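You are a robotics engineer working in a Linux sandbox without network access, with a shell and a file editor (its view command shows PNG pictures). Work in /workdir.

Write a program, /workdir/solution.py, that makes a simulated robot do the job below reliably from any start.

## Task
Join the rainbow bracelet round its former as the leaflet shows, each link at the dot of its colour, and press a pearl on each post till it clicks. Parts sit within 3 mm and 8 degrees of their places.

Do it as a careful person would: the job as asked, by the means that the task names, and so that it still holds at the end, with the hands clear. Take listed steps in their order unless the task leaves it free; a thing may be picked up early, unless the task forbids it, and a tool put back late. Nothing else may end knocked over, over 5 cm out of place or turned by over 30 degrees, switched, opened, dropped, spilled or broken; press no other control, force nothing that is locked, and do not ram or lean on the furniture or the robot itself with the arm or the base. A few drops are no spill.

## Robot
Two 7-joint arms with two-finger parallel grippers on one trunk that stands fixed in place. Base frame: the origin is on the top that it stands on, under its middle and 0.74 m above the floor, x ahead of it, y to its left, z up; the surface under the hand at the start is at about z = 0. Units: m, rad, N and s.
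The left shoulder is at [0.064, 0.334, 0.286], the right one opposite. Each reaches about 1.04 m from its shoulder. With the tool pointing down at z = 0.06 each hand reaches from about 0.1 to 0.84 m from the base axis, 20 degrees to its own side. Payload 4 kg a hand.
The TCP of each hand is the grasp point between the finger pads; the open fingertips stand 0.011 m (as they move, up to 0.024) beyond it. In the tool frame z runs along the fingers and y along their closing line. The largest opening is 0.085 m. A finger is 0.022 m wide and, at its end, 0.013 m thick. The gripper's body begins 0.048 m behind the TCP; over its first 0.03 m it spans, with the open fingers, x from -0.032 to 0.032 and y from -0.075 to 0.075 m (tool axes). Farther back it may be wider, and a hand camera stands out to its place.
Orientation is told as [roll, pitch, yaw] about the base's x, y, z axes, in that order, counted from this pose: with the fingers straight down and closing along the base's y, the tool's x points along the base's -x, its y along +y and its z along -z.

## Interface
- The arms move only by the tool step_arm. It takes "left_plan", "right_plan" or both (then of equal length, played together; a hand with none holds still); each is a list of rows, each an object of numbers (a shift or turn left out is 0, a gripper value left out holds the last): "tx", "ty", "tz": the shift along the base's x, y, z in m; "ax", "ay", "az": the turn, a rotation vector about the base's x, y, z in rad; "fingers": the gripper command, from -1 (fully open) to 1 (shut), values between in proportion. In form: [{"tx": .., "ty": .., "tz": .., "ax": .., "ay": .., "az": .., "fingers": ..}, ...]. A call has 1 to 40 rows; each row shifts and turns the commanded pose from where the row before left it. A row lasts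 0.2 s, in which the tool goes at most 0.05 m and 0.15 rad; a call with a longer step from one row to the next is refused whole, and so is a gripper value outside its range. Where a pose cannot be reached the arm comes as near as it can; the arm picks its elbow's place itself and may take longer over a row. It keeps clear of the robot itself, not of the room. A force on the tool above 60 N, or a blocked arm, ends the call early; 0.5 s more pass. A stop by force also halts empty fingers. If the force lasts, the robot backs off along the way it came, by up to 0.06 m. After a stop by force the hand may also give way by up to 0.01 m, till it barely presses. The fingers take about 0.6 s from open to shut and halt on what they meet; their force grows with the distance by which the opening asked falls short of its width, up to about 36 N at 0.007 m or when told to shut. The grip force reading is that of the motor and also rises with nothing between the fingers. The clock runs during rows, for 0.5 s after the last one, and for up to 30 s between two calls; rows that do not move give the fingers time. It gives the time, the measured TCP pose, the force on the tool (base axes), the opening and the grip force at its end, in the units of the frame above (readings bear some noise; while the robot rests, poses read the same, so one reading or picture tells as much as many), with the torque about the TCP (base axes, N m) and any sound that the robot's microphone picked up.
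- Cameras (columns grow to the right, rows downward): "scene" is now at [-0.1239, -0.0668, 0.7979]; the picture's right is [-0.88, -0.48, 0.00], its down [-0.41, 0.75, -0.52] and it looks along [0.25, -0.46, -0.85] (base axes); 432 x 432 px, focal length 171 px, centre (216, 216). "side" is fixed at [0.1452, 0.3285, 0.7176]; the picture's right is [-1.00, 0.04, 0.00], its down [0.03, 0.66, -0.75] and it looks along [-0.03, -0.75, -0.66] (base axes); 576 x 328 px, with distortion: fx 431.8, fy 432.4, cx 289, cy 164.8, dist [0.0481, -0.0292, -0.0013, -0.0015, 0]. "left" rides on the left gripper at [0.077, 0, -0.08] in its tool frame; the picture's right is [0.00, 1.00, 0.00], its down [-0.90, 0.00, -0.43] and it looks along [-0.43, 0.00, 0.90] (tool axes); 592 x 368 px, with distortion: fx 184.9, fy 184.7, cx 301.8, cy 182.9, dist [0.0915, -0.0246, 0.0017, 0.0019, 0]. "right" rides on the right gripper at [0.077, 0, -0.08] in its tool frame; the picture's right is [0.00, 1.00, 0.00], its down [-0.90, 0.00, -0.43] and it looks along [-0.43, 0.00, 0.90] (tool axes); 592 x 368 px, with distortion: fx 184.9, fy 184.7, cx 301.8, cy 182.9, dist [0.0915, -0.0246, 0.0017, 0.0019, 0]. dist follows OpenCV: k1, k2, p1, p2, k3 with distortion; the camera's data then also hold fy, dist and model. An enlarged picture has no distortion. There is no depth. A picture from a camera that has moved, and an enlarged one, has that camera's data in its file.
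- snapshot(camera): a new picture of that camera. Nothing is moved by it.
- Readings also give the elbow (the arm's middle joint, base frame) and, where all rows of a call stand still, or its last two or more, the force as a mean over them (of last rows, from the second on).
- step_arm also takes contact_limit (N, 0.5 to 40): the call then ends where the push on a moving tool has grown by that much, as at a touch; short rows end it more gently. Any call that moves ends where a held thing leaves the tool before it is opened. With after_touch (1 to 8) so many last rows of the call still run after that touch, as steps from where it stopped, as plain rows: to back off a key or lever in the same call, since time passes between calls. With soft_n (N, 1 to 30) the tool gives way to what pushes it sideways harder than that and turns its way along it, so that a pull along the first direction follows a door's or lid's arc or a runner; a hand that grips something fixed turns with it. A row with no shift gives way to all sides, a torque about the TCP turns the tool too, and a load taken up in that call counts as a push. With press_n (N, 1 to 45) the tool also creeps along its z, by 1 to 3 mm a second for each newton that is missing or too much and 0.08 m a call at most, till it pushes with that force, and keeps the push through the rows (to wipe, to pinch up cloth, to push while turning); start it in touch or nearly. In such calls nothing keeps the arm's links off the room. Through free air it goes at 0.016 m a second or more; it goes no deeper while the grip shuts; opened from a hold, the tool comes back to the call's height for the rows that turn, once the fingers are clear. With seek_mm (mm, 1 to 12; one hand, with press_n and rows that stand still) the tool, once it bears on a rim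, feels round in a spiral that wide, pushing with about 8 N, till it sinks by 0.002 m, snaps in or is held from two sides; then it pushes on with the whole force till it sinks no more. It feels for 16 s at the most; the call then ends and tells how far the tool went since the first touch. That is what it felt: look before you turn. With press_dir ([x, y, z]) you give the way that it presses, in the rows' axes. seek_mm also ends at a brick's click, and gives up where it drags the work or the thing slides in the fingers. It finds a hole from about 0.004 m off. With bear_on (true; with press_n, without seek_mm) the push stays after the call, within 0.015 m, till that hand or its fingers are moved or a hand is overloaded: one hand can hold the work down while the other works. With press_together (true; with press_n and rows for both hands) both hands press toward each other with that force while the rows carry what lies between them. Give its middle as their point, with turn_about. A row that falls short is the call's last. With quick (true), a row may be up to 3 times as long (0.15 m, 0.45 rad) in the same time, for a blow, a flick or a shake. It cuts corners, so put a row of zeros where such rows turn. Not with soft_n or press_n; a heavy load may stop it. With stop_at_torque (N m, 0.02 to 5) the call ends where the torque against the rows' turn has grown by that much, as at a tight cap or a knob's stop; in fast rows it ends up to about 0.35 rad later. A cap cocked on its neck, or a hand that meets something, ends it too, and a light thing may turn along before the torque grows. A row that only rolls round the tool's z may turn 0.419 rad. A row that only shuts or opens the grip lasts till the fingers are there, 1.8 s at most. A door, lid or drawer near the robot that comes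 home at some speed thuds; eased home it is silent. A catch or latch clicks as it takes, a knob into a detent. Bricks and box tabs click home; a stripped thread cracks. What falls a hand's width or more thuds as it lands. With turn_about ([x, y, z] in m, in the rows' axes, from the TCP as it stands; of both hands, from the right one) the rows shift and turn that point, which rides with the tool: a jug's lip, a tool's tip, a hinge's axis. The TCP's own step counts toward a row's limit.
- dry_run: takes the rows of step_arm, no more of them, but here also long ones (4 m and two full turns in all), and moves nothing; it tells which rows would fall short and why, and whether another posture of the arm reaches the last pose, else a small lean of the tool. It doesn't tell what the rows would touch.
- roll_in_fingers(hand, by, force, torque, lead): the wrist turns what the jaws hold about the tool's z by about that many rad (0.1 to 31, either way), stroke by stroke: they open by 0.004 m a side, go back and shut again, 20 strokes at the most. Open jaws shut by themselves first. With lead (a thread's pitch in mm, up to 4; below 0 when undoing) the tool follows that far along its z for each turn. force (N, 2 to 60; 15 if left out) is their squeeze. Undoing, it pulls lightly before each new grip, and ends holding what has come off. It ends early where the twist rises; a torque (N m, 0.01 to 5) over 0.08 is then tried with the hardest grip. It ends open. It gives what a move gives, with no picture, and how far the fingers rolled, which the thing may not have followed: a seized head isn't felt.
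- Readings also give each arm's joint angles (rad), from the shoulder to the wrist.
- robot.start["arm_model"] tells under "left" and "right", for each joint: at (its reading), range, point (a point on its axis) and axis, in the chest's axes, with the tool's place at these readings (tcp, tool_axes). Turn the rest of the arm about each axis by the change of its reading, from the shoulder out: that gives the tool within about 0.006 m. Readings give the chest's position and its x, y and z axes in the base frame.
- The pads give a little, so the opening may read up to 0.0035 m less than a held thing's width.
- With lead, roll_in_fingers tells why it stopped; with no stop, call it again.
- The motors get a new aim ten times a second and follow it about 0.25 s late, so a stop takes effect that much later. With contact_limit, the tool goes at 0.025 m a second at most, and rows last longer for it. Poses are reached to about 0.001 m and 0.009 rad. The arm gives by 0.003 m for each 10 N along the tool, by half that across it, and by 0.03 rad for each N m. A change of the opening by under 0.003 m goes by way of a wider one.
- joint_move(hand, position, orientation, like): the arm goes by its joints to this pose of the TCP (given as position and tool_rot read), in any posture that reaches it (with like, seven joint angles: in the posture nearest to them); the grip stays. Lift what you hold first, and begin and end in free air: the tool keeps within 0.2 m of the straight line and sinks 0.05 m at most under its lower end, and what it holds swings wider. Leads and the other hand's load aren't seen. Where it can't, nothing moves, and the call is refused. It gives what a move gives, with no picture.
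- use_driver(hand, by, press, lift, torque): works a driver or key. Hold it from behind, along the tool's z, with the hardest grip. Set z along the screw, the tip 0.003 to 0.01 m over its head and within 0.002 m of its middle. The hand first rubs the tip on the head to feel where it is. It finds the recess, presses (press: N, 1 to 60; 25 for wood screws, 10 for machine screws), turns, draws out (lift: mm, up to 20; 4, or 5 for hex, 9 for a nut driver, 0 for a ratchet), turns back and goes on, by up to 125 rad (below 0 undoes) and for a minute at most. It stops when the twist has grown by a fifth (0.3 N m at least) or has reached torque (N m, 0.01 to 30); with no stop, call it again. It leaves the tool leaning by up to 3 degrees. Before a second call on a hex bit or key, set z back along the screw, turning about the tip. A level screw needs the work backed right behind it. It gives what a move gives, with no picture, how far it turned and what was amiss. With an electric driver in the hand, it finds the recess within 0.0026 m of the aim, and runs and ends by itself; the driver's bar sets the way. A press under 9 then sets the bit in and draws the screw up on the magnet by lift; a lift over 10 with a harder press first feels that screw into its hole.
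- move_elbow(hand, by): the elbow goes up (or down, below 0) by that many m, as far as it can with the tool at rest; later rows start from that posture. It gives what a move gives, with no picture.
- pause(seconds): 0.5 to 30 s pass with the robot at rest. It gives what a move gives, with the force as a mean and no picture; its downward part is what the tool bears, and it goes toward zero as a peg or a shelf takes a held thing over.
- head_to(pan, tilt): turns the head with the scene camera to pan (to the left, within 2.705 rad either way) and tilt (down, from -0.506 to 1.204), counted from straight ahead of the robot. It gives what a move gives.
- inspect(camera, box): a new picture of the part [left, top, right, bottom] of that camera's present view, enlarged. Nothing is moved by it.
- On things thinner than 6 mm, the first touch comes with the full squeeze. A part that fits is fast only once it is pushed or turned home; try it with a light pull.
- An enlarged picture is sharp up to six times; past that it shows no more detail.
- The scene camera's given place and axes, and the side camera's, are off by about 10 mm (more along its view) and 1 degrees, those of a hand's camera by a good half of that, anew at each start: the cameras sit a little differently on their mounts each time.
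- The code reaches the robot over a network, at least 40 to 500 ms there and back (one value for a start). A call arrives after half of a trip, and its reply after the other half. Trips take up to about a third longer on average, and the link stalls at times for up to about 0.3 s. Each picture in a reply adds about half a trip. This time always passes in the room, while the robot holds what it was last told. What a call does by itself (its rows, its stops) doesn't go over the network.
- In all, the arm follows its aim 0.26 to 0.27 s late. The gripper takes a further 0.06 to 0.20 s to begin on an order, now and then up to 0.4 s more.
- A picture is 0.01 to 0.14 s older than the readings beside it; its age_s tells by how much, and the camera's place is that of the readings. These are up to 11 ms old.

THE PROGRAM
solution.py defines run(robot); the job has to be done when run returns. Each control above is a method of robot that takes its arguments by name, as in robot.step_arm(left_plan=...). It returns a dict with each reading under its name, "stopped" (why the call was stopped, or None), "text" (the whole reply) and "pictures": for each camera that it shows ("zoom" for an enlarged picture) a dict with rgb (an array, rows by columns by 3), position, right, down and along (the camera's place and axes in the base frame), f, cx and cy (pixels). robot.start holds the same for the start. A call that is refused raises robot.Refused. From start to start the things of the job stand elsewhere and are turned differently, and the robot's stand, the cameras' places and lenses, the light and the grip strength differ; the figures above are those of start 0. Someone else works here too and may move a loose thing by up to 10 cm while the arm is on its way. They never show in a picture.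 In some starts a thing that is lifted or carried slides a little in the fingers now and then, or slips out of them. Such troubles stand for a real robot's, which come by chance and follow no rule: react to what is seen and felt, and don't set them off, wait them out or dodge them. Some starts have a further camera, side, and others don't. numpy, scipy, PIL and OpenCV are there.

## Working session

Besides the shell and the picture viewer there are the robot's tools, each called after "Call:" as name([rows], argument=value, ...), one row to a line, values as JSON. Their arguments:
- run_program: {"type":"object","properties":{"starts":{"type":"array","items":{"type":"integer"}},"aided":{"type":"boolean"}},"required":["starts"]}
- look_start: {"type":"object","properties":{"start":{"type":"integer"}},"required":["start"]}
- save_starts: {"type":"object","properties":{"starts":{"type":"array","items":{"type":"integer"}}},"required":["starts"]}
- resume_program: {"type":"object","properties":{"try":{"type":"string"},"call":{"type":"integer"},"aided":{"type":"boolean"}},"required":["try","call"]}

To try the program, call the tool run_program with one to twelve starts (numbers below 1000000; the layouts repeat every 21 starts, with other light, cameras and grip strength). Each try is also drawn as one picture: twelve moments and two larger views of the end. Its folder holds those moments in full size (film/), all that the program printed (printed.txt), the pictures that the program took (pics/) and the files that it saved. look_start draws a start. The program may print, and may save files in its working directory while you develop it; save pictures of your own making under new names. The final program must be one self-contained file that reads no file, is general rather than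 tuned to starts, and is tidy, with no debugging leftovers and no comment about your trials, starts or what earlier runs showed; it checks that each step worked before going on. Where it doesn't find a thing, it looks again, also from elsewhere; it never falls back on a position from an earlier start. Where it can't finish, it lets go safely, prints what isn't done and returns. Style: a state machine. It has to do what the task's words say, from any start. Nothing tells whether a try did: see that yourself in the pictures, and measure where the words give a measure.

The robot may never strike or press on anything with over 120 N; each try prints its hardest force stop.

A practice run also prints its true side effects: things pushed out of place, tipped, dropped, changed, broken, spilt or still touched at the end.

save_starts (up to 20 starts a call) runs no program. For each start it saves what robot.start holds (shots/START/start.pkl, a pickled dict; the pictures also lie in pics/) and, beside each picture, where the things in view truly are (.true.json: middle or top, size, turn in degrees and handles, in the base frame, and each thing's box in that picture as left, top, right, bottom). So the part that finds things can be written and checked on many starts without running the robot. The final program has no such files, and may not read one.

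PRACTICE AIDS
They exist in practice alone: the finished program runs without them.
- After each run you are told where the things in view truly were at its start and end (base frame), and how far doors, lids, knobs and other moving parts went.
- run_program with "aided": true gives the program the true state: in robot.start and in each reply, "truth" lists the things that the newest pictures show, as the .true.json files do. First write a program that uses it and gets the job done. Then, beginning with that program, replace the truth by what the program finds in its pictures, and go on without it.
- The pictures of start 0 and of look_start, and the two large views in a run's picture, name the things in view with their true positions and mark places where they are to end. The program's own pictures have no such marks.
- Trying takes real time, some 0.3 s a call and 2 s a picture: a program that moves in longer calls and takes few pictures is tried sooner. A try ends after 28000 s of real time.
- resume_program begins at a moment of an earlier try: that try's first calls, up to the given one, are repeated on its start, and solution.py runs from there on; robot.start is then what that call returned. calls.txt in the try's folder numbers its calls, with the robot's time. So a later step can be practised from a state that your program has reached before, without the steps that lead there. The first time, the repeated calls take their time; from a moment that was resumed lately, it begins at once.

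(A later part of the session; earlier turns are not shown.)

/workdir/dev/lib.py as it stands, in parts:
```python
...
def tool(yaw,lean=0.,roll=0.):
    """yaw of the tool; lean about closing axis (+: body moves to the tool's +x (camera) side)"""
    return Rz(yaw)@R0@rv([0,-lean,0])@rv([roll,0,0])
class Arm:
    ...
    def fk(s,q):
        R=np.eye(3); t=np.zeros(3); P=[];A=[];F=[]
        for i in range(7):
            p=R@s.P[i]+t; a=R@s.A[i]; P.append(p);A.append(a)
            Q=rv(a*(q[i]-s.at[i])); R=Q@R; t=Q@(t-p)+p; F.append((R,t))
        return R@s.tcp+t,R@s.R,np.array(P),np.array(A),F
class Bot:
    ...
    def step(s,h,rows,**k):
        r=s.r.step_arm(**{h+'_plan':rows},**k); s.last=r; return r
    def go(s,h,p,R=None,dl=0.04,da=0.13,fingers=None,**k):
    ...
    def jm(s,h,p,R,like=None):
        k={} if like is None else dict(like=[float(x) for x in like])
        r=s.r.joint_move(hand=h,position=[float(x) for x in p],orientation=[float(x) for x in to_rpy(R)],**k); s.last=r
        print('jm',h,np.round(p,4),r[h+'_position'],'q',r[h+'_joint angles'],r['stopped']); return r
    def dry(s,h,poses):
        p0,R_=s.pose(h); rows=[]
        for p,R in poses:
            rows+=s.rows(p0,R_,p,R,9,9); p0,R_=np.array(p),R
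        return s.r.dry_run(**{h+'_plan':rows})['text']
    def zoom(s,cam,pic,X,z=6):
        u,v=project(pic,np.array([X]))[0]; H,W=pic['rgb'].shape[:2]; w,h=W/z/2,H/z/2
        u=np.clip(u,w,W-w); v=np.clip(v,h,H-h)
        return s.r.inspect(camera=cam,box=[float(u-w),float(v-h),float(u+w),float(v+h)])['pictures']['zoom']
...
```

Call:
run_program(starts=[8])

```text
start 8: the program crashed; ended at 8 s after 3 calls; force stops 0; side effects: none; picture: runs/006_start8/film.png
truly, at the start (base frame, m): bracelet link middle [0.457, 0.209, 0.011], turned 178.0 degrees; bracelet link middle [0.315, -0.125, 0.015], turned -179.0 degrees; bracelet link middle [0.401, -0.165, 0.011], turned 24.0 degrees; bracelet link middle [0.406, 0.191, 0.015], turned -137.0 degrees; bracelet link middle [0.423, 0.285, 0.011], turned -145.0 degrees; pearl cap middle [0.317, -0.039, 0.011], turned 91.0 degrees; pearl cap middle [0.316, 0.011, 0.011], turned 91.0 degrees; pearl cap middle [0.315, 0.061, 0.011], turned 91.0 degrees; pearl cap middle [0.314, 0.111, 0.011], turned 91.0 degrees; pearl cap middle [0.313, 0.161, 0.011], turned 91.0 degrees; pearl cap middle [0.312, 0.211, 0.011], turned 91.0 degrees; rainbow bracelet leaflet middle [0.169, -0.023, 0.133], turned 89.0 degrees; starter link middle [0.396, 0.05, 0.027], turned -180.0 degrees; felt pearl pad middle [0.315, 0.086, 0.003], turned 91.0 degrees
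truly, at the end (base frame, m): bracelet link middle [0.457, 0.209, 0.011], turned 178.0 degrees; bracelet link middle [0.315, -0.125, 0.015], turned -179.0 degrees; bracelet link middle [0.401, -0.165, 0.011], turned 24.0 degrees; bracelet link middle [0.406, 0.191, 0.015], turned -137.0 degrees; bracelet link middle [0.423, 0.285, 0.011], turned -145.0 degrees; pearl cap middle [0.317, -0.039, 0.011], turned 91.0 degrees; pearl cap middle [0.316, 0.011, 0.011], turned 91.0 degrees; pearl cap middle [0.315, 0.061, 0.011], turned 91.0 degrees; pearl cap middle [0.314, 0.111, 0.011], turned 91.0 degrees; pearl cap middle [0.313, 0.161, 0.011], turned 91.0 degrees; pearl cap middle [0.312, 0.211, 0.011], turned 91.0 degrees; starter link middle [0.396, 0.05, 0.027], turned -180.0 degrees; felt pearl pad middle [0.315, 0.086, 0.003], turned 91.0 degrees; rainbow bracelet leaflet middle [0.169, -0.023, 0.133], turned 89.0 degrees
/workdir/runs/006_start8
go right [ 0.35 -0.35  0.36] err [-1.5  0.6  0.1] [0.002 0.    0.   ] q [1.023, -0.147, 0.958, 1.765, 0.119, 1.463, 3.06] stop None
go left [0.43 0.05 0.25] err [ 13.5 212.5  24. ] [ 1.000e-03  1.000e-03 -2.178e+00] q [0.955, 1.175, 2.182, 1.731, -1.018, 2.047, -3.061] stop None
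go left [0.4296 0.05   0.1   ] err [ 13.  213.1 173.5] [ 0.005 -0.004 -2.175] q [0.955, 1.173, 2.183, 1.74, -1.018, 2.044, -3.061] stop None
dict_keys(['stopped', 'text', 'time', 'left_position', 'left_tool_rot', 'left_ft_force', 'left_torque', 'left_opening', 'left_gripper_force', 'left_joint angles', 'left_elbow', 'left hand out of reach, approached as far as the arm can', 'right_position', 'right_tool_rot', 'right_ft_force', 'right_torque', 'right_opening', 'right_gripper_force', 'right_joint angles', 'right_elbow', "left joints allow a turn about the tool's z of", 'chest position', 'chest axes', 'head pan, tilt', 'pictures']) dict_keys([]) 3.8075835704803467
Traceback (most recent call last):
  File "solution.py", line 15, in run
    pic=r['pictures']['left']
        ~~~~~~~~~~~~~^^^^^^^^
KeyError: 'left'
```

```bash
cd /workdir; cat >> dev/lib.py <<'E'

def skew(a):
    K=np.zeros(a.shape[:-1]+(3,3)); K[...,0,1]=-a[...,2];K[...,0,2]=a[...,1];K[...,1,0]=a[...,2];K[...,1,2]=-a[...,0];K[...,2,0]=-a[...,1];K[...,2,1]=a[...,0]; return K
def bfk(s,q):
    N=len(q); R=np.broadcast_to(np.eye(3),(N,3,3)); t=np.zeros((N,3)); P=np.zeros((N,7,3)); A=np.zeros((N,7,3))
    for i in range(7):
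        K=skew(s.A[i]); d=(q[:,i]-s.at[i])[:,None,None]
        Q=np.eye(3)+np.sin(d)*K+(1-np.cos(d))*(K@K)
        P[:,i]=R@s.P[i]+t; A[:,i]=R@s.A[i]
        R=R@Q; t=P[:,i]-R@s.P[i]
    return R@s.tcp+t,R@s.R,P,A
def bik(s,p,R,q,it=60,m=0.03):
    q=q.copy()
    for k in range(it):
        x,Rx,P,A=bfk(s,q)
        e=np.concatenate([p-x,0.3*Rot.from_matrix(R@Rx.transpose(0,2,1)).as_rotvec()],1)
        J=np.concatenate([np.cross(A,x[:,None]-P),0.3*A],2).transpose(0,2,1)
        dq=(J.transpose(0,2,1)@np.linalg.solve(J@J.transpose(0,2,1)+1e-4*np.eye(6),e[...,None]))[...,0]
        dq*=np.minimum(1,0.5/(np.abs(dq).max(1,keepdims=True)+1e-9))
        q=np.clip(q+dq,s.rng[:,0]+m,s.rng[:,1]-m)
    return q,np.linalg.norm(e,axis=1)<3e-4,P
def best_q(s,p,R,q0=None,n=200):
    g=np.random.default_rng(0); q=g.uniform(s.rng[:,0],s.rng[:,1],(n,7))
    q,ok,P=bik(s,np.array(p),R,q); q,P=q[ok],P[ok]
    if not len(q): return None
    mg=np.minimum(q-s.rng[:,0],s.rng[:,1]-q)
    c=-3*P[:,3,2]+np.maximum(0,0.7-mg).sum(1)
    if q0 is not None: c+=0.05*np.abs(q-q0).sum(1)
    return q[np.argmin(c)]
E
cat > solution.py <<'E'
import sys,os; sys.path.insert(0,'/workdir/dev')
from lib import *
def run(robot):
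    b=Bot(robot); t=time.time()
    L=Arm(robot.start['arm_model']['left'])
    C=np.array([0.4296,0.05,0.02])
    b.go('right',[0.35,-0.35,0.36])
    pics=[]
    for (dx,dy,z,yaw,lean) in [(0.0,0,0.07,0,-0.3),(0.0,0.0,0.07,-np.pi/2,0.5),(-0.02,0,0.05,np.pi,0.6)]:
        R=tool(yaw,lean); p=[C[0]+dx,C[1]+dy,0.25]
        q=best_q(L,p,R,b.q('left')); print(q)
        b.jm('left',p,R,q)
        r=b.go('left',[C[0]+dx,C[1]+dy,z],R)
        pic=robot.snapshot(camera='left')['pictures']['left']
        pics.append(pic)
        for X,zz in ((C,2.5),([0.396,0.05,0.03],6)):
            pics.append(b.zoom('left',pic,X,zz))
        print(time.time()-t)
        b.go('left',p)
    print(r['text'])
    pickle.dump(pics,open('pics.pkl','wb'))
E
```

```text
(no output)
```

Call:
run_program(starts=[8])

```text
start 8: the program ran to its end; ended at 57 s after 19 calls; force stops 0; side effects: none; picture: runs/007_start8/film.png
truly, at the start (base frame, m): bracelet link middle [0.457, 0.209, 0.011], turned 178.0 degrees; bracelet link middle [0.315, -0.125, 0.015], turned -179.0 degrees; bracelet link middle [0.401, -0.165, 0.011], turned 24.0 degrees; bracelet link middle [0.406, 0.191, 0.015], turned -137.0 degrees; bracelet link middle [0.423, 0.285, 0.011], turned -145.0 degrees; pearl cap middle [0.317, -0.039, 0.011], turned 91.0 degrees; pearl cap middle [0.316, 0.011, 0.011], turned 91.0 degrees; pearl cap middle [0.315, 0.061, 0.011], turned 91.0 degrees; pearl cap middle [0.314, 0.111, 0.011], turned 91.0 degrees; pearl cap middle [0.313, 0.161, 0.011], turned 91.0 degrees; pearl cap middle [0.312, 0.211, 0.011], turned 91.0 degrees; rainbow bracelet leaflet middle [0.169, -0.023, 0.133], turned 89.0 degrees; starter link middle [0.396, 0.05, 0.027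], turned -180.0 degrees; felt pearl pad middle [0.315, 0.086, 0.003], turned 91.0 degrees
truly, at the end (base frame, m): bracelet link middle [0.457, 0.209, 0.011], turned 178.0 degrees; bracelet link middle [0.315, -0.125, 0.015], turned -179.0 degrees; bracelet link middle [0.401, -0.165, 0.011], turned 24.0 degrees; bracelet link middle [0.406, 0.191, 0.015], turned -137.0 degrees; bracelet link middle [0.423, 0.285, 0.011], turned -145.0 degrees; pearl cap middle [0.317, -0.039, 0.011], turned 91.0 degrees; pearl cap middle [0.316, 0.011, 0.011], turned 91.0 degrees; pearl cap middle [0.315, 0.061, 0.011], turned 91.0 degrees; pearl cap middle [0.314, 0.111, 0.011], turned 91.0 degrees; pearl cap middle [0.313, 0.161, 0.011], turned 91.0 degrees; pearl cap middle [0.312, 0.211, 0.011], turned 91.0 degrees; starter link middle [0.396, 0.05, 0.027], turned -180.0 degrees; felt pearl pad middle [0.315, 0.086, 0.003], turned 91.0 degrees; rainbow bracelet leaflet middle [0.169, -0.023, 0.133], turned 89.0 degrees
go right [ 0.35 -0.35  0.36] err [-1.8  0.5  0.1] [0.002 0.    0.   ] q [1.025, -0.15, 0.958, 1.765, 0.12, 1.463, 3.056] stop None
[ 0.32814812  0.63700925 -0.40086781  1.24252308  0.04639433  1.53772161
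  2.45012894]
jm left [0.4296 0.05   0.25  ] [0.4299, 0.0498, 0.2503] q [0.314, 0.648, -0.433, 1.232, 0.065, 1.548, 2.435] None
go left [0.4296 0.05   0.07  ] err [-0.6 -0.7 -1.7] [-0.    -0.002 -0.001] q [0.328, 0.857, -0.386, 1.482, 0.131, 1.094, 2.445] stop None
12.889672756195068
go left [0.4296 0.05   0.25  ] err [-0.2  3.3  2.8] [-0.004 -0.004  0.   ] q [0.305, 0.63, -0.433, 1.251, 0.063, 1.534, 2.442] stop None
[ 0.28237069  0.30532632 -0.07308026  1.82277296 -0.57385318  0.9159648
 -1.58774588]
jm left [0.4296 0.05   0.25  ] [0.4301, 0.0501, 0.2502] q [0.307, 0.305, -0.035, 1.822, -0.593, 0.927, -1.566] None
go left [0.4296 0.05   0.07  ] err [-0.4 -0.5  1.5] [-0.001 -0.002  0.001] q [0.168, 0.658, -0.243, 2.033, -0.869, 0.426, -1.126] stop None
23.952564001083374
go left [0.4296 0.05   0.25  ] err [-0.5  1.6 -1.9] [ 0.002 -0.004  0.004] q [0.309, 0.3, -0.038, 1.836, -0.588, 0.909, -1.574] stop None
[ 0.44470629  0.7694146  -0.09427213  1.07337871 -0.2314851   1.82353098
 -0.52809975]
jm left [0.4096 0.05   0.25  ] [0.4095, 0.0496, 0.2499] q [0.438, 0.77, -0.11, 1.073, -0.222, 1.82, -0.532] None
go left [0.4096 0.05   0.05  ] err [ 0.4  1.5 -1.8] [0.002 0.006 0.004] q [0.435, 1.019, -0.098, 1.265, -0.202, 1.401, -0.424] stop None
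30.77395224571228
go left [0.4096 0.05   0.25  ] err [-2.6 -1.1  2.6] [ 0.    -0.004  0.   ] q [0.438, 0.764, -0.112, 1.077, -0.227, 1.824, -0.545] stop None
time: 52.4
left_position: [0.41, 0.0515, 0.0482]
left_tool_rot: [-0.002, -0.606, -3.136]
left_ft_force: [0.4, -0.2, -0.1]
left_torque: [0.04, 0.01, -0.01]
left_opening: 0.085
left_gripper_force: 0.0
left_joint angles: [0.435, 1.019, -0.098, 1.265, -0.202, 1.401, -0.424]
left_elbow: [0.3853, 0.1832, 0.5084]
right_position: [0.3481, -0.3495, 0.3602]
right_tool_rot: [0.0, 0.0, 0.0]
right_ft_force: [0.0, 0.2, -1.0]
right_torque: [-0.02, 0.03, 0.0]
right_opening: 0.0852
right_gripper_force: 0.1
right_joint angles: [1.023, -0.15, 0.956, 1.765, 0.122, 1.463, 3.056]
right_elbow: [0.0395, -0.3831, 0.7007]
left joints allow a turn about the tool's z of: [4.363, -3.142]
chest position: [-0.0001, 0.0001, 0.2858]
chest axes: [[1.0, 0.0, 0.0], [0.0, 1.0, 0.0], [0.0, 0.0, 1.0]]
head pan, tilt: [0.251, 1.166]
```

```bash
cd /workdir; cat > dev/mont.py <<'E'
import cv2,numpy as np,pickle,sys
def mont(ims,cols,out,scale=1.0):
    ims=[cv2.resize(i,None,fx=scale,fy=scale,interpolation=cv2.INTER_AREA if scale<1 else cv2.INTER_CUBIC) for i in ims]
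    H=max(i.shape[0] for i in ims); W=max(i.shape[1] for i in ims); rows=(len(ims)+cols-1)//cols
    M=np.zeros((rows*H,cols*W,3),np.uint8)
    for k,i in enumerate(ims): M[k//cols*H:k//cols*H+i.shape[0],k%cols*W:k%cols*W+i.shape[1]]=i
    cv2.imwrite(out,M[:,:,::-1])
if __name__=='__main__':
    p=pickle.load(open(sys.argv[1],'rb'))
    if len(sys.argv)>4: p=[p[i] for i in eval(sys.argv[4])]
    mont([x['rgb'] for x in p],int(sys.argv[2]),'/workdir/my/a.png',float(sys.argv[3]))
E
python3 dev/mont.py runs/007_start8/pics.pkl 3 1
```

```text
(no output)
```

View /workdir/my/a.png

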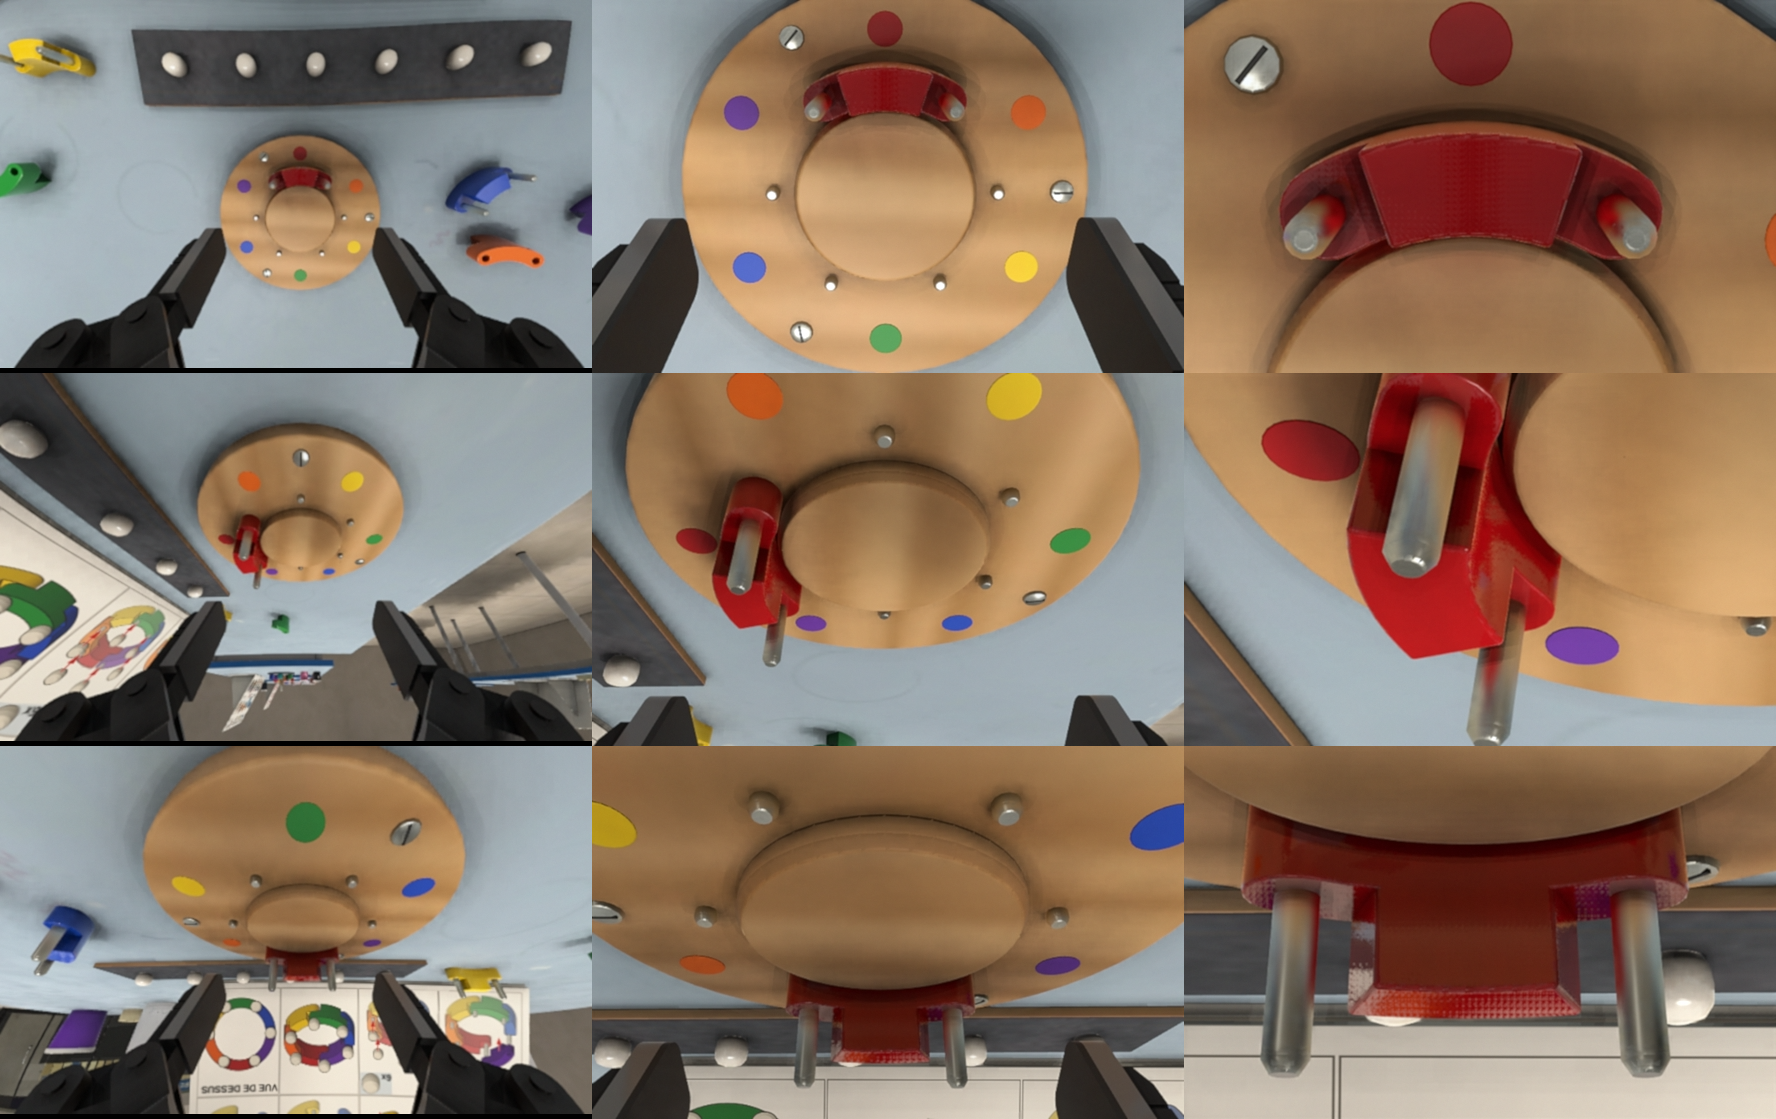

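```bash
cd /workdir
cat > solution.py <<'E'
import sys,os; sys.path.insert(0,'/workdir/dev')
from lib import *
def run(robot):
    b=Bot(robot); t=time.time()
    L=Arm(robot.start['arm_model']['left']); Rr=Arm(robot.start['arm_model']['right'])
    print(L.fk(np.zeros(7))[:4]); print(Rr.fk(np.zeros(7))[:4])
    pics=[]
    # park right arm
    q=np.array([-2.2,0.5,0,1.5,0,1.1,0]); p,R=Rr.fk(q)[:2]; print(p,R)
    b.jm('right',p,R,q)
    pics.append(robot.snapshot(camera='scene')['pictures']['scene'])
    pics.append(robot.snapshot(camera='side')['pictures']['side'])
    R=tool(np.radians(-135+180),0.0); p=[0.25,-0.2,0.3]
    for yaw,lean in ((-135,0.3),(-170,0.5)):
        R=tool(np.radians(yaw),lean)
        q=best_q(L,p,R,b.q('left')); print(q)
        b.jm('left',p,R,q)
        pics.append(robot.snapshot(camera='left')['pictures']['left'])
        pics.append(robot.snapshot(camera='scene')['pictures']['scene'])
    pickle.dump(pics,open('pics.pkl','wb'))
E
```

```text
(no output)
```

Call:
run_program(starts=[1])

```text
start 1: the program ran to its end; ended at 25 s after 9 calls; force stops 0; side effects: none; picture: runs/008_start1/film.png
truly, at the start (base frame, m): bracelet link middle [0.169, -0.389, 0.011], turned 9.0 degrees; bracelet link middle [0.074, -0.12, 0.015], turned 90.0 degrees; bracelet link middle [0.035, -0.235, 0.011], turned -132.0 degrees; bracelet link middle [0.251, -0.315, 0.015], turned 83.0 degrees; bracelet link middle [0.261, -0.399, 0.011], turned 50.0 degrees; pearl cap middle [0.151, -0.103, 0.011], turned -42.0 degrees; pearl cap middle [0.189, -0.136, 0.011], turned -42.0 degrees; pearl cap middle [0.226, -0.169, 0.011], turned -42.0 degrees; pearl cap middle [0.263, -0.202, 0.011], turned -42.0 degrees; pearl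 cap middle [0.301, -0.236, 0.011], turned -42.0 degrees; pearl cap middle [0.338, -0.269, 0.011], turned -42.0 degrees; rainbow bracelet leaflet middle [0.312, 0.043, 0.133], turned -31.0 degrees; starter link middle [0.179, -0.245, 0.027], turned 45.0 degrees
truly, at the end (base frame, m): bracelet link middle [0.169, -0.389, 0.011], turned 9.0 degrees; bracelet link middle [0.074, -0.12, 0.015], turned 90.0 degrees; bracelet link middle [0.035, -0.235, 0.011], turned -132.0 degrees; bracelet link middle [0.251, -0.315, 0.015], turned 83.0 degrees; bracelet link middle [0.261, -0.399, 0.011], turned 50.0 degrees; pearl cap middle [0.151, -0.103, 0.011], turned -42.0 degrees; pearl cap middle [0.189, -0.136, 0.011], turned -42.0 degrees; pearl cap middle [0.226, -0.169, 0.011], turned -42.0 degrees; pearl cap middle [0.263, -0.202, 0.011], turned -42.0 degrees; pearl cap middle [0.301, -0.236, 0.011], turned -42.0 degrees; pearl cap middle [0.338, -0.269, 0.011], turned -42.0 degrees; starter link middle [0.179, -0.245, 0.027], turned 45.0 degrees; felt pearl pad middle [0.245, -0.186, 0.003], turned -42.0 degrees; rainbow bracelet leaflet middle [0.312, 0.043, 0.133], turned -31.0 degrees
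     [-1.70439480e-04, -3.98294380e-05,  9.99999995e-01]]), array([[0.06      , 0.33      , 0.1575    ],
       [0.05996416, 0.33540821, 0.2858    ],
       [0.05996894, 0.34170827, 0.49622141],
       [0.05996993, 0.3353986 , 0.70658744],
       [0.05987685, 0.3289932 , 0.91500813],
       [0.05984572, 0.32882157, 1.02090746],
       [0.05976685, 0.32860353, 1.18840745]]), array([[ 0.00000000e+00,  0.00000000e+00, -1.00000000e+00],
       [-1.09487978e-04,  9.99999994e-01,  0.00000000e+00],
       [-4.06945658e-05,  3.45565950e-05,  9.99999999e-01],
       [-1.80263885e-04,  9.99999984e-01, -1.19834755e-05],
       [-1.09942244e-04, -2.84779943e-05,  9.99999994e-01],
       [-2.75101885e-04,  9.99999961e-01,  4.20285075e-05],
       [-1.70468742e-04, -3.98353474e-05,  9.99999985e-01]]))
(array([ 0.05997058, -0.32863793,  1.33037721]), array([[-1.00000007e+00, -1.32839014e-04, -3.23339156e-05],
       [ 1.32842234e-04, -1.00000007e+00, -9.95095944e-05],
       [-3.23606988e-05, -9.95138967e-05,  1.00000000e+00]]), array([[ 0.06      , -0.33      ,  0.1575    ],
       [ 0.06000292, -0.3354037 ,  0.2858    ],
       [ 0.05994701, -0.3417085 ,  0.49618704],
       [ 0.06000813, -0.33538825,  0.70654823],
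       [ 0.05994567, -0.32898579,  0.91492773],
       [ 0.05996321, -0.32882938,  1.02087717],
       [ 0.05997517, -0.328638  ,  1.18827721]]), array([[ 0.00000000e+00,  0.00000000e+00,  1.00000000e+00],
       [-2.93377589e-05,  1.00000000e+00,  0.00000000e+00],
       [ 1.03678142e-04,  1.25931835e-05, -9.99999995e-01],
       [-1.96142479e-05,  1.00000000e+00,  8.98126011e-06],
       [ 1.76593808e-04,  4.82670081e-05, -9.99999983e-01],
       [ 1.63223509e-06,  9.99999997e-01,  8.29996318e-05],
       [ 3.23339154e-05,  9.95095939e-05, -9.99999995e-01]]))
[-0.23337889 -0.73540684  0.21503992] [[-5.87917644e-01 -8.08548516e-01 -2.45419254e-02]
 [-8.07849838e-01  5.88429658e-01 -3.36056133e-02]
 [ 4.16130050e-02  6.88574307e-05 -9.99133808e-01]]
jm right [-0.2334 -0.7354  0.215 ] [-0.2334, -0.7349, 0.2146] q [-2.171, 0.499, 0.047, 1.503, -0.028, 1.1, 0.019] None
[ 0.93266085  0.56630775 -0.25049842  1.17064649 -0.15268829  1.31654516
 -1.89268928]
jm left [ 0.25 -0.2   0.3 ] [0.2497, -0.2001, 0.3003] q [0.946, 0.562, -0.23, 1.171, -0.161, 1.318, -1.885] None
[ 0.87165049  0.78665489 -0.28529215  0.85078161 -0.27623804  1.67832183
 -1.27469224]
jm left [ 0.25 -0.2   0.3 ] [0.25, -0.2004, 0.2998] q [0.869, 0.789, -0.293, 0.846, -0.271, 1.681, -1.281] None
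```

```bash
cd /workdir; python3 dev/mont.py runs/008_start1/pics.pkl 3 1
```

```text
(no output)
```

View /workdir/my/a.png

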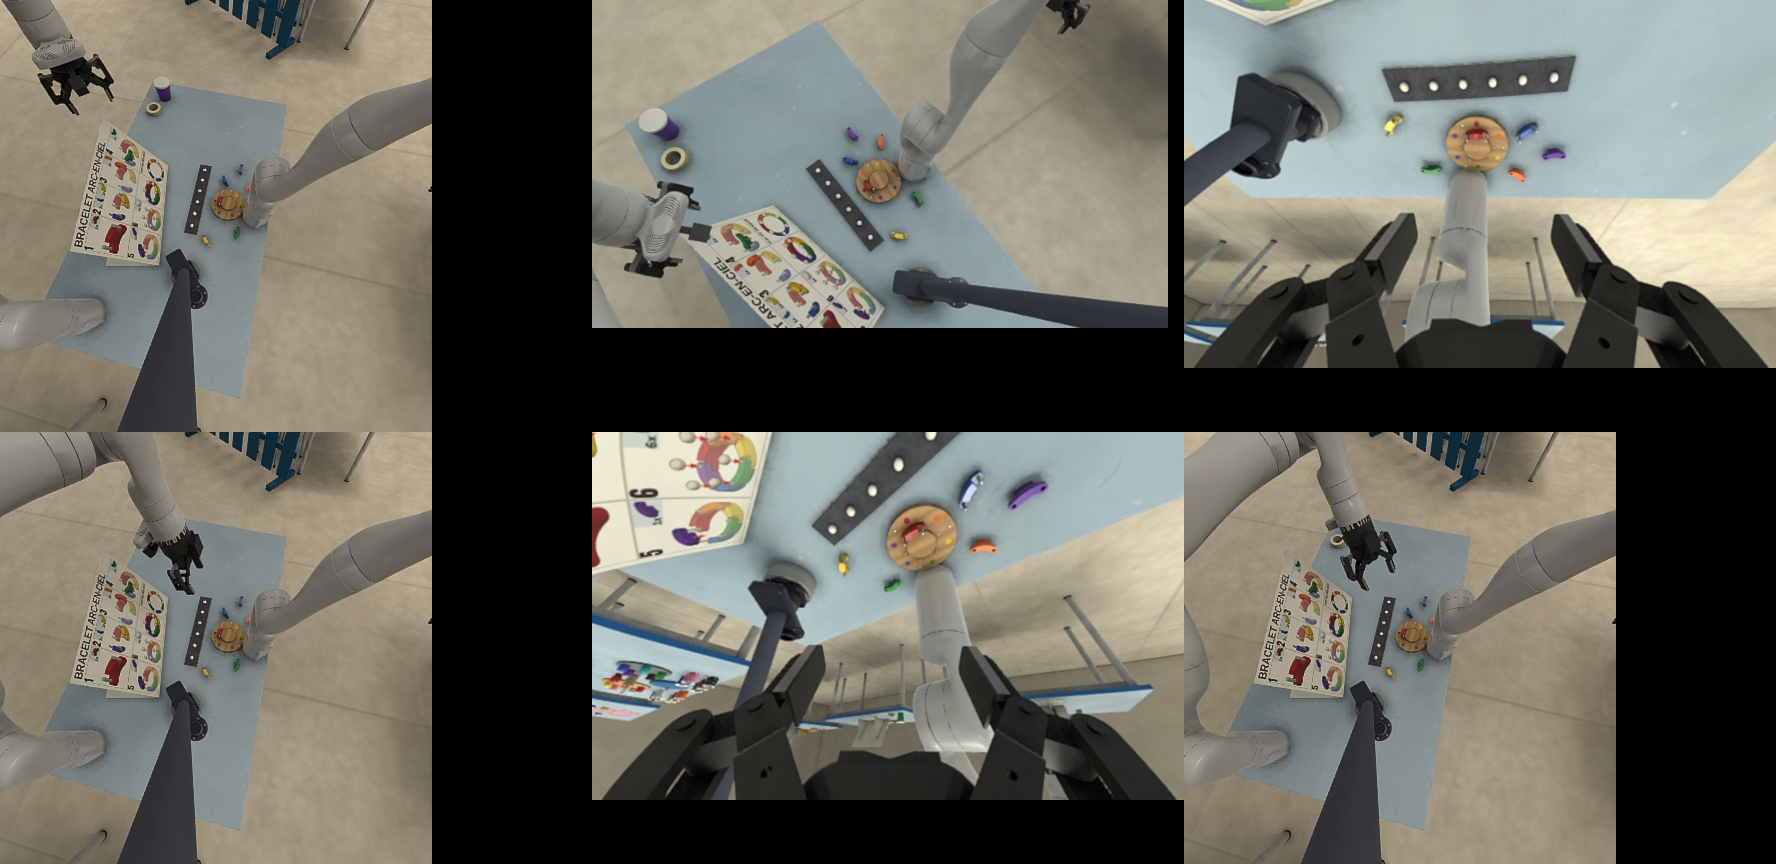

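```bash
cd /workdir; cat > solution.py <<'E'
import sys,os,re; sys.path.insert(0,'/workdir/dev')
from lib import *
def run(robot):
    b=Bot(robot); t=time.time()
    B=np.array([0.06,-0.33,0]); u=np.array([np.cos(0.785),np.sin(0.785),0])
    def probe(yaw,lean,roll,z,fing=None):
        R=tool(np.radians(yaw),np.radians(lean),np.radians(roll))
        p0=B+0.2*u+[0,0,z]; p1=B+0.0*u+[0,0,z]
        s=b.dry('left',[(p0,R),(p1,R)])
        m=re.search(r'short by ([\d.]+) m and ([\d.]+)',s)
        print(yaw,lean,roll,z,m.groups() if m else None,s[27:100])
    for f in (-1,0.7,1):
        b.step('left',[dict(fingers=f)]*3); print('opening',b.last['left_opening'])
        for a in ((-135,0,0),(-135,15,0),(-135,30,0),(-135,45,0),(-135,60,0),(-135,75,0),(-225,0,0),(-225,30,0),(-225,45,0),(-225,60,0),(-180,45,0)):
            probe(*a,0.03)
    print(time.time()-t)
E
```

```text
(no output)
```

Call:
resume_program(try="runs/008_start1", call=7)

```text
start 1: the program ran to its end; ended at 31 s after 36 calls; force stops 0; side effects: none; picture: runs/009_start1/film.png
truly, at the start (base frame, m): bracelet link middle [0.169, -0.389, 0.011], turned 9.0 degrees; bracelet link middle [0.074, -0.12, 0.015], turned 90.0 degrees; bracelet link middle [0.035, -0.235, 0.011], turned -132.0 degrees; bracelet link middle [0.251, -0.315, 0.015], turned 83.0 degrees; bracelet link middle [0.261, -0.399, 0.011], turned 50.0 degrees; pearl cap middle [0.151, -0.103, 0.011], turned -42.0 degrees; pearl cap middle [0.189, -0.136, 0.011], turned -42.0 degrees; pearl cap middle [0.226, -0.169, 0.011], turned -42.0 degrees; pearl cap middle [0.263, -0.202, 0.011], turned -42.0 degrees; pearl cap middle [0.301, -0.236, 0.011], turned -42.0 degrees; pearl cap middle [0.338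, -0.269, 0.011], turned -42.0 degrees; rainbow bracelet leaflet middle [0.312, 0.043, 0.133], turned -31.0 degrees; starter link middle [0.179, -0.245, 0.027], turned 45.0 degrees
truly, at the end (base frame, m): bracelet link middle [0.169, -0.389, 0.011], turned 9.0 degrees; bracelet link middle [0.074, -0.12, 0.015], turned 90.0 degrees; bracelet link middle [0.035, -0.235, 0.011], turned -132.0 degrees; bracelet link middle [0.251, -0.315, 0.015], turned 83.0 degrees; bracelet link middle [0.261, -0.399, 0.011], turned 50.0 degrees; pearl cap middle [0.189, -0.136, 0.011], turned -42.0 degrees; pearl cap middle [0.226, -0.169, 0.011], turned -42.0 degrees; pearl cap middle [0.263, -0.202, 0.011], turned -42.0 degrees; pearl cap middle [0.301, -0.236, 0.011], turned -42.0 degrees; pearl cap middle [0.338, -0.269, 0.011], turned -42.0 degrees; starter link middle [0.179, -0.245, 0.027], turned 45.0 degrees; felt pearl pad middle [0.245, -0.186, 0.003], turned -42.0 degrees; rainbow bracelet leaflet middle [0.312, 0.043, 0.133], turned -31.0 degrees
lder); short by 0.1
-180 45 0 0.03 ('0.096', '0.0')  row 2 (row 2: the arm would meet the robot's body; short by 0.096 m and 
opening 0.0128
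-135 0 0 0.03 ('0.11', '0.0')  row 2 (row 2: the arm would meet the other arm; short by 0.11 m and 0.0 
-135 15 0 0.03 ('0.086', '0.0')  row 2 (row 2: the arm would meet the robot's body; short by 0.086 m and 
-135 30 0 0.03 ('0.066', '0.0')  row 2 (row 2: the arm would meet the robot's body; short by 0.066 m and 
-135 45 0 0.03 ('0.069', '0.0')  row 2 (row 2: the arm would meet the robot's body; short by 0.069 m and 
-135 60 0 0.03 ('0.073', '0.0')  row 2 (row 2: the arm would meet the robot's body; short by 0.073 m and 
-135 75 0 0.03 ('0.083', '0.0')  row 2 (row 2: the arm would meet the robot's body; short by 0.083 m and 
-225 0 0 0.03 ('0.115', '0.0')  row 2 (row 2: the arm would meet the robot's body; short by 0.115 m and 
-225 30 0 0.03 ('0.1', '0.0')  row 2 (row 2: the arm would meet the robot's body; short by 0.1 m and 0.
-225 45 0 0.03 ('0.019', '0.07')  row 1, 2 (row 1: joint 6 at its end (1 is at the shoulder); short by 0.0
-225 60 0 0.03 ('0.12', '0.489')  row 1, 2 (row 1: joint 6 at its end (1 is at the shoulder); short by 0.1
-180 45 0 0.03 ('0.078', '0.0')  row 2 (row 2: the arm would meet the robot's body; short by 0.078 m and 
opening 0.0
-135 0 0 0.03 ('0.11', '0.0')  row 2 (row 2: the arm would meet the other arm; short by 0.11 m and 0.0 
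-135 15 0 0.03 ('0.086', '0.0')  row 2 (row 2: the arm would meet the robot's body; short by 0.086 m and 
-135 30 0 0.03 ('0.066', '0.0')  row 2 (row 2: the arm would meet the robot's body; short by 0.066 m and 
-135 45 0 0.03 ('0.069', '0.0')  row 2 (row 2: the arm would meet the robot's body; short by 0.069 m and 
-135 60 0 0.03 ('0.073', '0.0')  row 2 (row 2: the arm would meet the robot's body; short by 0.073 m and 
-135 75 0 0.03 ('0.083', '0.0')  row 2 (row 2: the arm would meet the robot's body; short by 0.083 m and 
-225 0 0 0.03 ('0.115', '0.0')  row 2 (row 2: the arm would meet the robot's body; short by 0.115 m and 
-225 30 0 0.03 ('0.099', '0.0')  row 2 (row 2: the arm would meet the robot's body; short by 0.099 m and 
-225 45 0 0.03 ('0.019', '0.07')  row 1, 2 (row 1: joint 6 at its end (1 is at the shoulder); short by 0.0
-225 60 0 0.03 ('0.12', '0.489')  row 1, 2 (row 1: joint 6 at its end (1 is at the shoulder); short by 0.1
-180 45 0 0.03 ('0.075', '0.0')  row 2 (row 2: the arm would meet the robot's body; short by 0.075 m and 
13.802680969238281
```

```bash
cd /workdir; head -12 runs/009_start1/printed.txt | cut -c1-100
```

```text
opening 0.0853
-135 0 0 0.03 ('0.11', '0.0')  row 2 (row 2: the arm would meet the other arm; short by 0.11 m and 0
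-135 15 0 0.03 ('0.086', '0.0')  row 2 (row 2: the arm would meet the robot's body; short by 0.086 m
-135 30 0 0.03 ('0.061', '0.0')  row 2 (row 2: the arm would meet the robot's body; short by 0.061 m
-135 45 0 0.03 ('0.053', '0.0')  row 2 (row 2: the arm would meet the robot's body; short by 0.053 m
-135 60 0 0.03 ('0.055', '0.0')  row 2 (row 2: the arm would meet the robot's body; short by 0.055 m
-135 75 0 0.03 ('0.055', '0.0')  row 2 (row 2: the arm would meet the robot's body; short by 0.055 m
-225 0 0 0.03 ('0.136', '0.0')  row 2 (row 2: the arm would meet the robot's body; short by 0.136 m 
-225 30 0 0.03 ('0.135', '0.0')  row 2 (row 2: the arm would meet the robot's body; short by 0.135 m
-225 45 0 0.03 ('0.012', '0.052')  row 1, 2 (row 1: joint 6 at its end (1 is at the shoulder); short
-225 60 0 0.03 ('0.119', '0.489')  row 1, 2 (row 1: joint 6 at its end (1 is at the shoulder); short
-180 45 0 0.03 ('0.096', '0.0')  row 2 (row 2: the arm would meet the robot's body; short by 0.096 m
```

```bash
cd /workdir
cat > solution.py <<'E'
import sys,os; sys.path.insert(0,'/workdir/dev')
from lib import *
def run(robot):
    b=Bot(robot); t=time.time()
    L=Arm(robot.start['arm_model']['left'])
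    C=np.array([0.4296,0.05,0.012])
    b.go('right',[0.35,-0.35,0.36])
    data=[]
    def show(tag): print(tag,b.last['left_position'],b.last['left_tool_rot'],b.last['left_ft_force'],b.last['time'])
    def aim(X,yaw,lean,d):
        R=tool(np.radians(yaw),np.radians(lean))
        dirn=R@np.array([-0.43,0,0.903]); cam=np.array(X)-d*dirn
        return cam-R@np.array([0.0773,0,-0.0802]),R
    first=True
    for yaw in (0,-60,-120,-175,90):
        p,R=aim(C,yaw,-10,0.2); p[2]=0.2
        b.jm('left',p,R,best_q(L,p,R,b.q('left')))
        for lean,d in ((-25,0.17),(0,0.23),(20,0.17)):
            p,R=aim(C,yaw,lean,d)
            b.go('left',p,R); show('moved')
            if first:
                for k in range(3): b.last=robot.pause(seconds=0.5); show('pause')
                b.step('left',[{}]); show('zero row')
                for dx in (0.0005,0.0005,0.0005,-0.0005,-0.0005,0.0002,0.0002,0.002,-0.002):
                    b.step('left',[dict(tx=dx,ty=dx)]); show(dx)
                first=False
            b.last=robot.pause(seconds=0.7); show('pause')
            pic=robot.snapshot(camera='left')['pictures']['left']
            data.append(dict(read={k:v for k,v in b.last.items() if k.startswith('left_')},pic=pic,zoom=b.zoom('left',pic,C,2.3 if d<0.2 else 3),red=b.zoom('left',pic,[0.397,0.05,0.027],6)))
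        p[2]=0.2; b.go('left',p)
    pickle.dump(data,open('cal.pkl','wb'))
E
```

```text
(no output)
```

Call:
run_program(starts=[8])

```text
start 8: the program ran to its end; ended at 163 s after 99 calls; force stops 0; side effects: none; picture: runs/010_start8/film.png
truly, at the start (base frame, m): bracelet link middle [0.457, 0.209, 0.011], turned 178.0 degrees; bracelet link middle [0.315, -0.125, 0.015], turned -179.0 degrees; bracelet link middle [0.401, -0.165, 0.011], turned 24.0 degrees; bracelet link middle [0.406, 0.191, 0.015], turned -137.0 degrees; bracelet link middle [0.423, 0.285, 0.011], turned -145.0 degrees; pearl cap middle [0.317, -0.039, 0.011], turned 91.0 degrees; pearl cap middle [0.316, 0.011, 0.011], turned 91.0 degrees; pearl cap middle [0.315, 0.061, 0.011], turned 91.0 degrees; pearl cap middle [0.314, 0.111, 0.011], turned 91.0 degrees; pearl cap middle [0.313, 0.161, 0.011], turned 91.0 degrees; pearl cap middle [0.312, 0.211, 0.011], turned 91.0 degrees; rainbow bracelet leaflet middle [0.169, -0.023, 0.133], turned 89.0 degrees; starter link middle [0.396, 0.05, 0.027], turned -180.0 degrees; felt pearl pad middle [0.315, 0.086, 0.003], turned 91.0 degrees
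truly, at the end (base frame, m): bracelet link middle [0.457, 0.209, 0.011], turned 178.0 degrees; bracelet link middle [0.315, -0.125, 0.015], turned -179.0 degrees; bracelet link middle [0.401, -0.165, 0.011], turned 24.0 degrees; bracelet link middle [0.406, 0.191, 0.015], turned -137.0 degrees; bracelet link middle [0.423, 0.285, 0.011], turned -145.0 degrees; pearl cap middle [0.317, -0.039, 0.011], turned 91.0 degrees; pearl cap middle [0.316, 0.011, 0.011], turned 91.0 degrees; pearl cap middle [0.315, 0.061, 0.011], turned 91.0 degrees; pearl cap middle [0.314, 0.111, 0.011], turned 91.0 degrees; pearl cap middle [0.313, 0.161, 0.011], turned 91.0 degrees; pearl cap middle [0.312, 0.211, 0.011], turned 91.0 degrees; starter link middle [0.396, 0.05, 0.027], turned -180.0 degrees; felt pearl pad middle [0.315, 0.086, 0.003], turned 91.0 degrees; rainbow bracelet leaflet middle [0.169, -0.023, 0.133], turned 89.0 degrees
 0.0815] [0.0, -0.349, -2.091] [0.0, -0.3, 0.0] 107.0
pause [0.4406, 0.0681, 0.0814] [0.0, -0.349, -2.091] [0.4, -0.6, -0.6] 108.7
go left [0.4402 0.0683 0.2   ] err [-0.7  0.2  1.8] [ 0.001 -0.003  0.001] q [0.194, 0.504, -0.265, 1.632, -0.251, 1.065, -1.354] stop None
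jm left [0.4208 0.0492 0.2   ] [0.4209, 0.0493, 0.2001] q [0.545, 0.4, -0.274, 1.759, 0.304, 0.908, -1.056] None
go left [0.3949 0.047  0.0767] err [0.7 0.5 0. ] [ 0.    -0.001 -0.002] q [1.187, 0.572, 0.312, 2.147, 0.771, 0.291, -1.754] stop None
moved [0.3956, 0.0475, 0.0767] [0.0, 0.437, -3.056] [0.2, 0.8, 0.3] 117.7
pause [0.3952, 0.0471, 0.0769] [0.0, 0.438, -3.056] [0.5, -0.8, -0.5] 119.4
go left [0.4511 0.0519 0.1395] err [ 0.2 -0.1 -0.3] [-0.002 -0.005 -0.001] q [0.374, 0.611, -0.379, 1.637, 0.269, 0.941, -0.937] stop None
moved [0.4513, 0.0518, 0.1392] [0.002, 0.005, -3.055] [0.2, 1.2, 0.5] 124.0
pause [0.4515, 0.052, 0.1391] [0.002, 0.003, -3.053] [0.0, -0.3, -0.1] 125.7
go left [0.4506 0.0518 0.0823] err [-0.9 -1.   0.2] [-0.     0.005  0.   ] q [0.265, 0.902, -0.438, 1.363, 0.126, 1.213, -0.744] stop None
moved [0.4497, 0.0508, 0.0825] [0.0, -0.354, -3.054] [1.2, -0.8, 1.0] 129.9
pause [0.4494, 0.0509, 0.0824] [0.0, -0.354, -3.054] [0.3, 0.5, 0.3] 131.7
go left [0.4506 0.0518 0.2   ] err [-1.6  1.   1. ] [0. 0. 0.] q [0.253, 0.756, -0.475, 1.234, 0.084, 1.482, -0.761] stop None
jm left [0.4296 0.0589 0.2   ] [0.4295, 0.0588, 0.1993] q [0.239, 0.436, -0.41, 1.73, 0.037, 0.906, 0.942] None
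go left [0.4296 0.0848 0.0767] err [-0.5 -0.1  0.2] [ 0.001  0.005 -0.006] q [-0.122, 0.698, -0.602, 2.025, -0.106, 0.372, 1.335] stop None
moved [0.4291, 0.0847, 0.0769] [0.005, 0.435, 1.567] [-0.4, 0.5, -0.7] 145.5
pause [0.4292, 0.0846, 0.0769] [0.005, 0.435, 1.569] [0.2, -0.2, 0.4] 147.2
go left [0.4296 0.0284 0.1395] err [-0.4  0.3  0.7] [-0.007 -0.     0.001] q [0.567, 0.576, -0.168, 1.653, 0.108, 0.916, 0.796] stop None
moved [0.4292, 0.0287, 0.1402] [0.0, 0.007, 1.572] [1.1, -0.3, -0.1] 151.3
pause [0.4293, 0.0285, 0.1402] [0.0, 0.007, 1.571] [0.1, -0.2, 0.3] 153.0
go left [0.4296 0.0289 0.0823] err [-1.9  0.6 -1. ] [ 0.002 -0.005 -0.004] q [0.819, 0.817, -0.033, 1.452, 0.284, 1.152, 0.578] stop None
moved [0.4277, 0.0295, 0.0813] [-0.005, -0.351, 1.569] [0.0, 0.8, 0.0] 157.2
pause [0.4279, 0.0292, 0.082] [-0.005, -0.351, 1.571] [0.2, -0.3, 0.6] 158.9
go left [0.4296 0.0289 0.2   ] err [ 1.5 -0.4 -1.2] [-0.004 -0.002 -0.001] q [0.803, 0.672, -0.054, 1.312, 0.269, 1.426, 0.649] stop None
```

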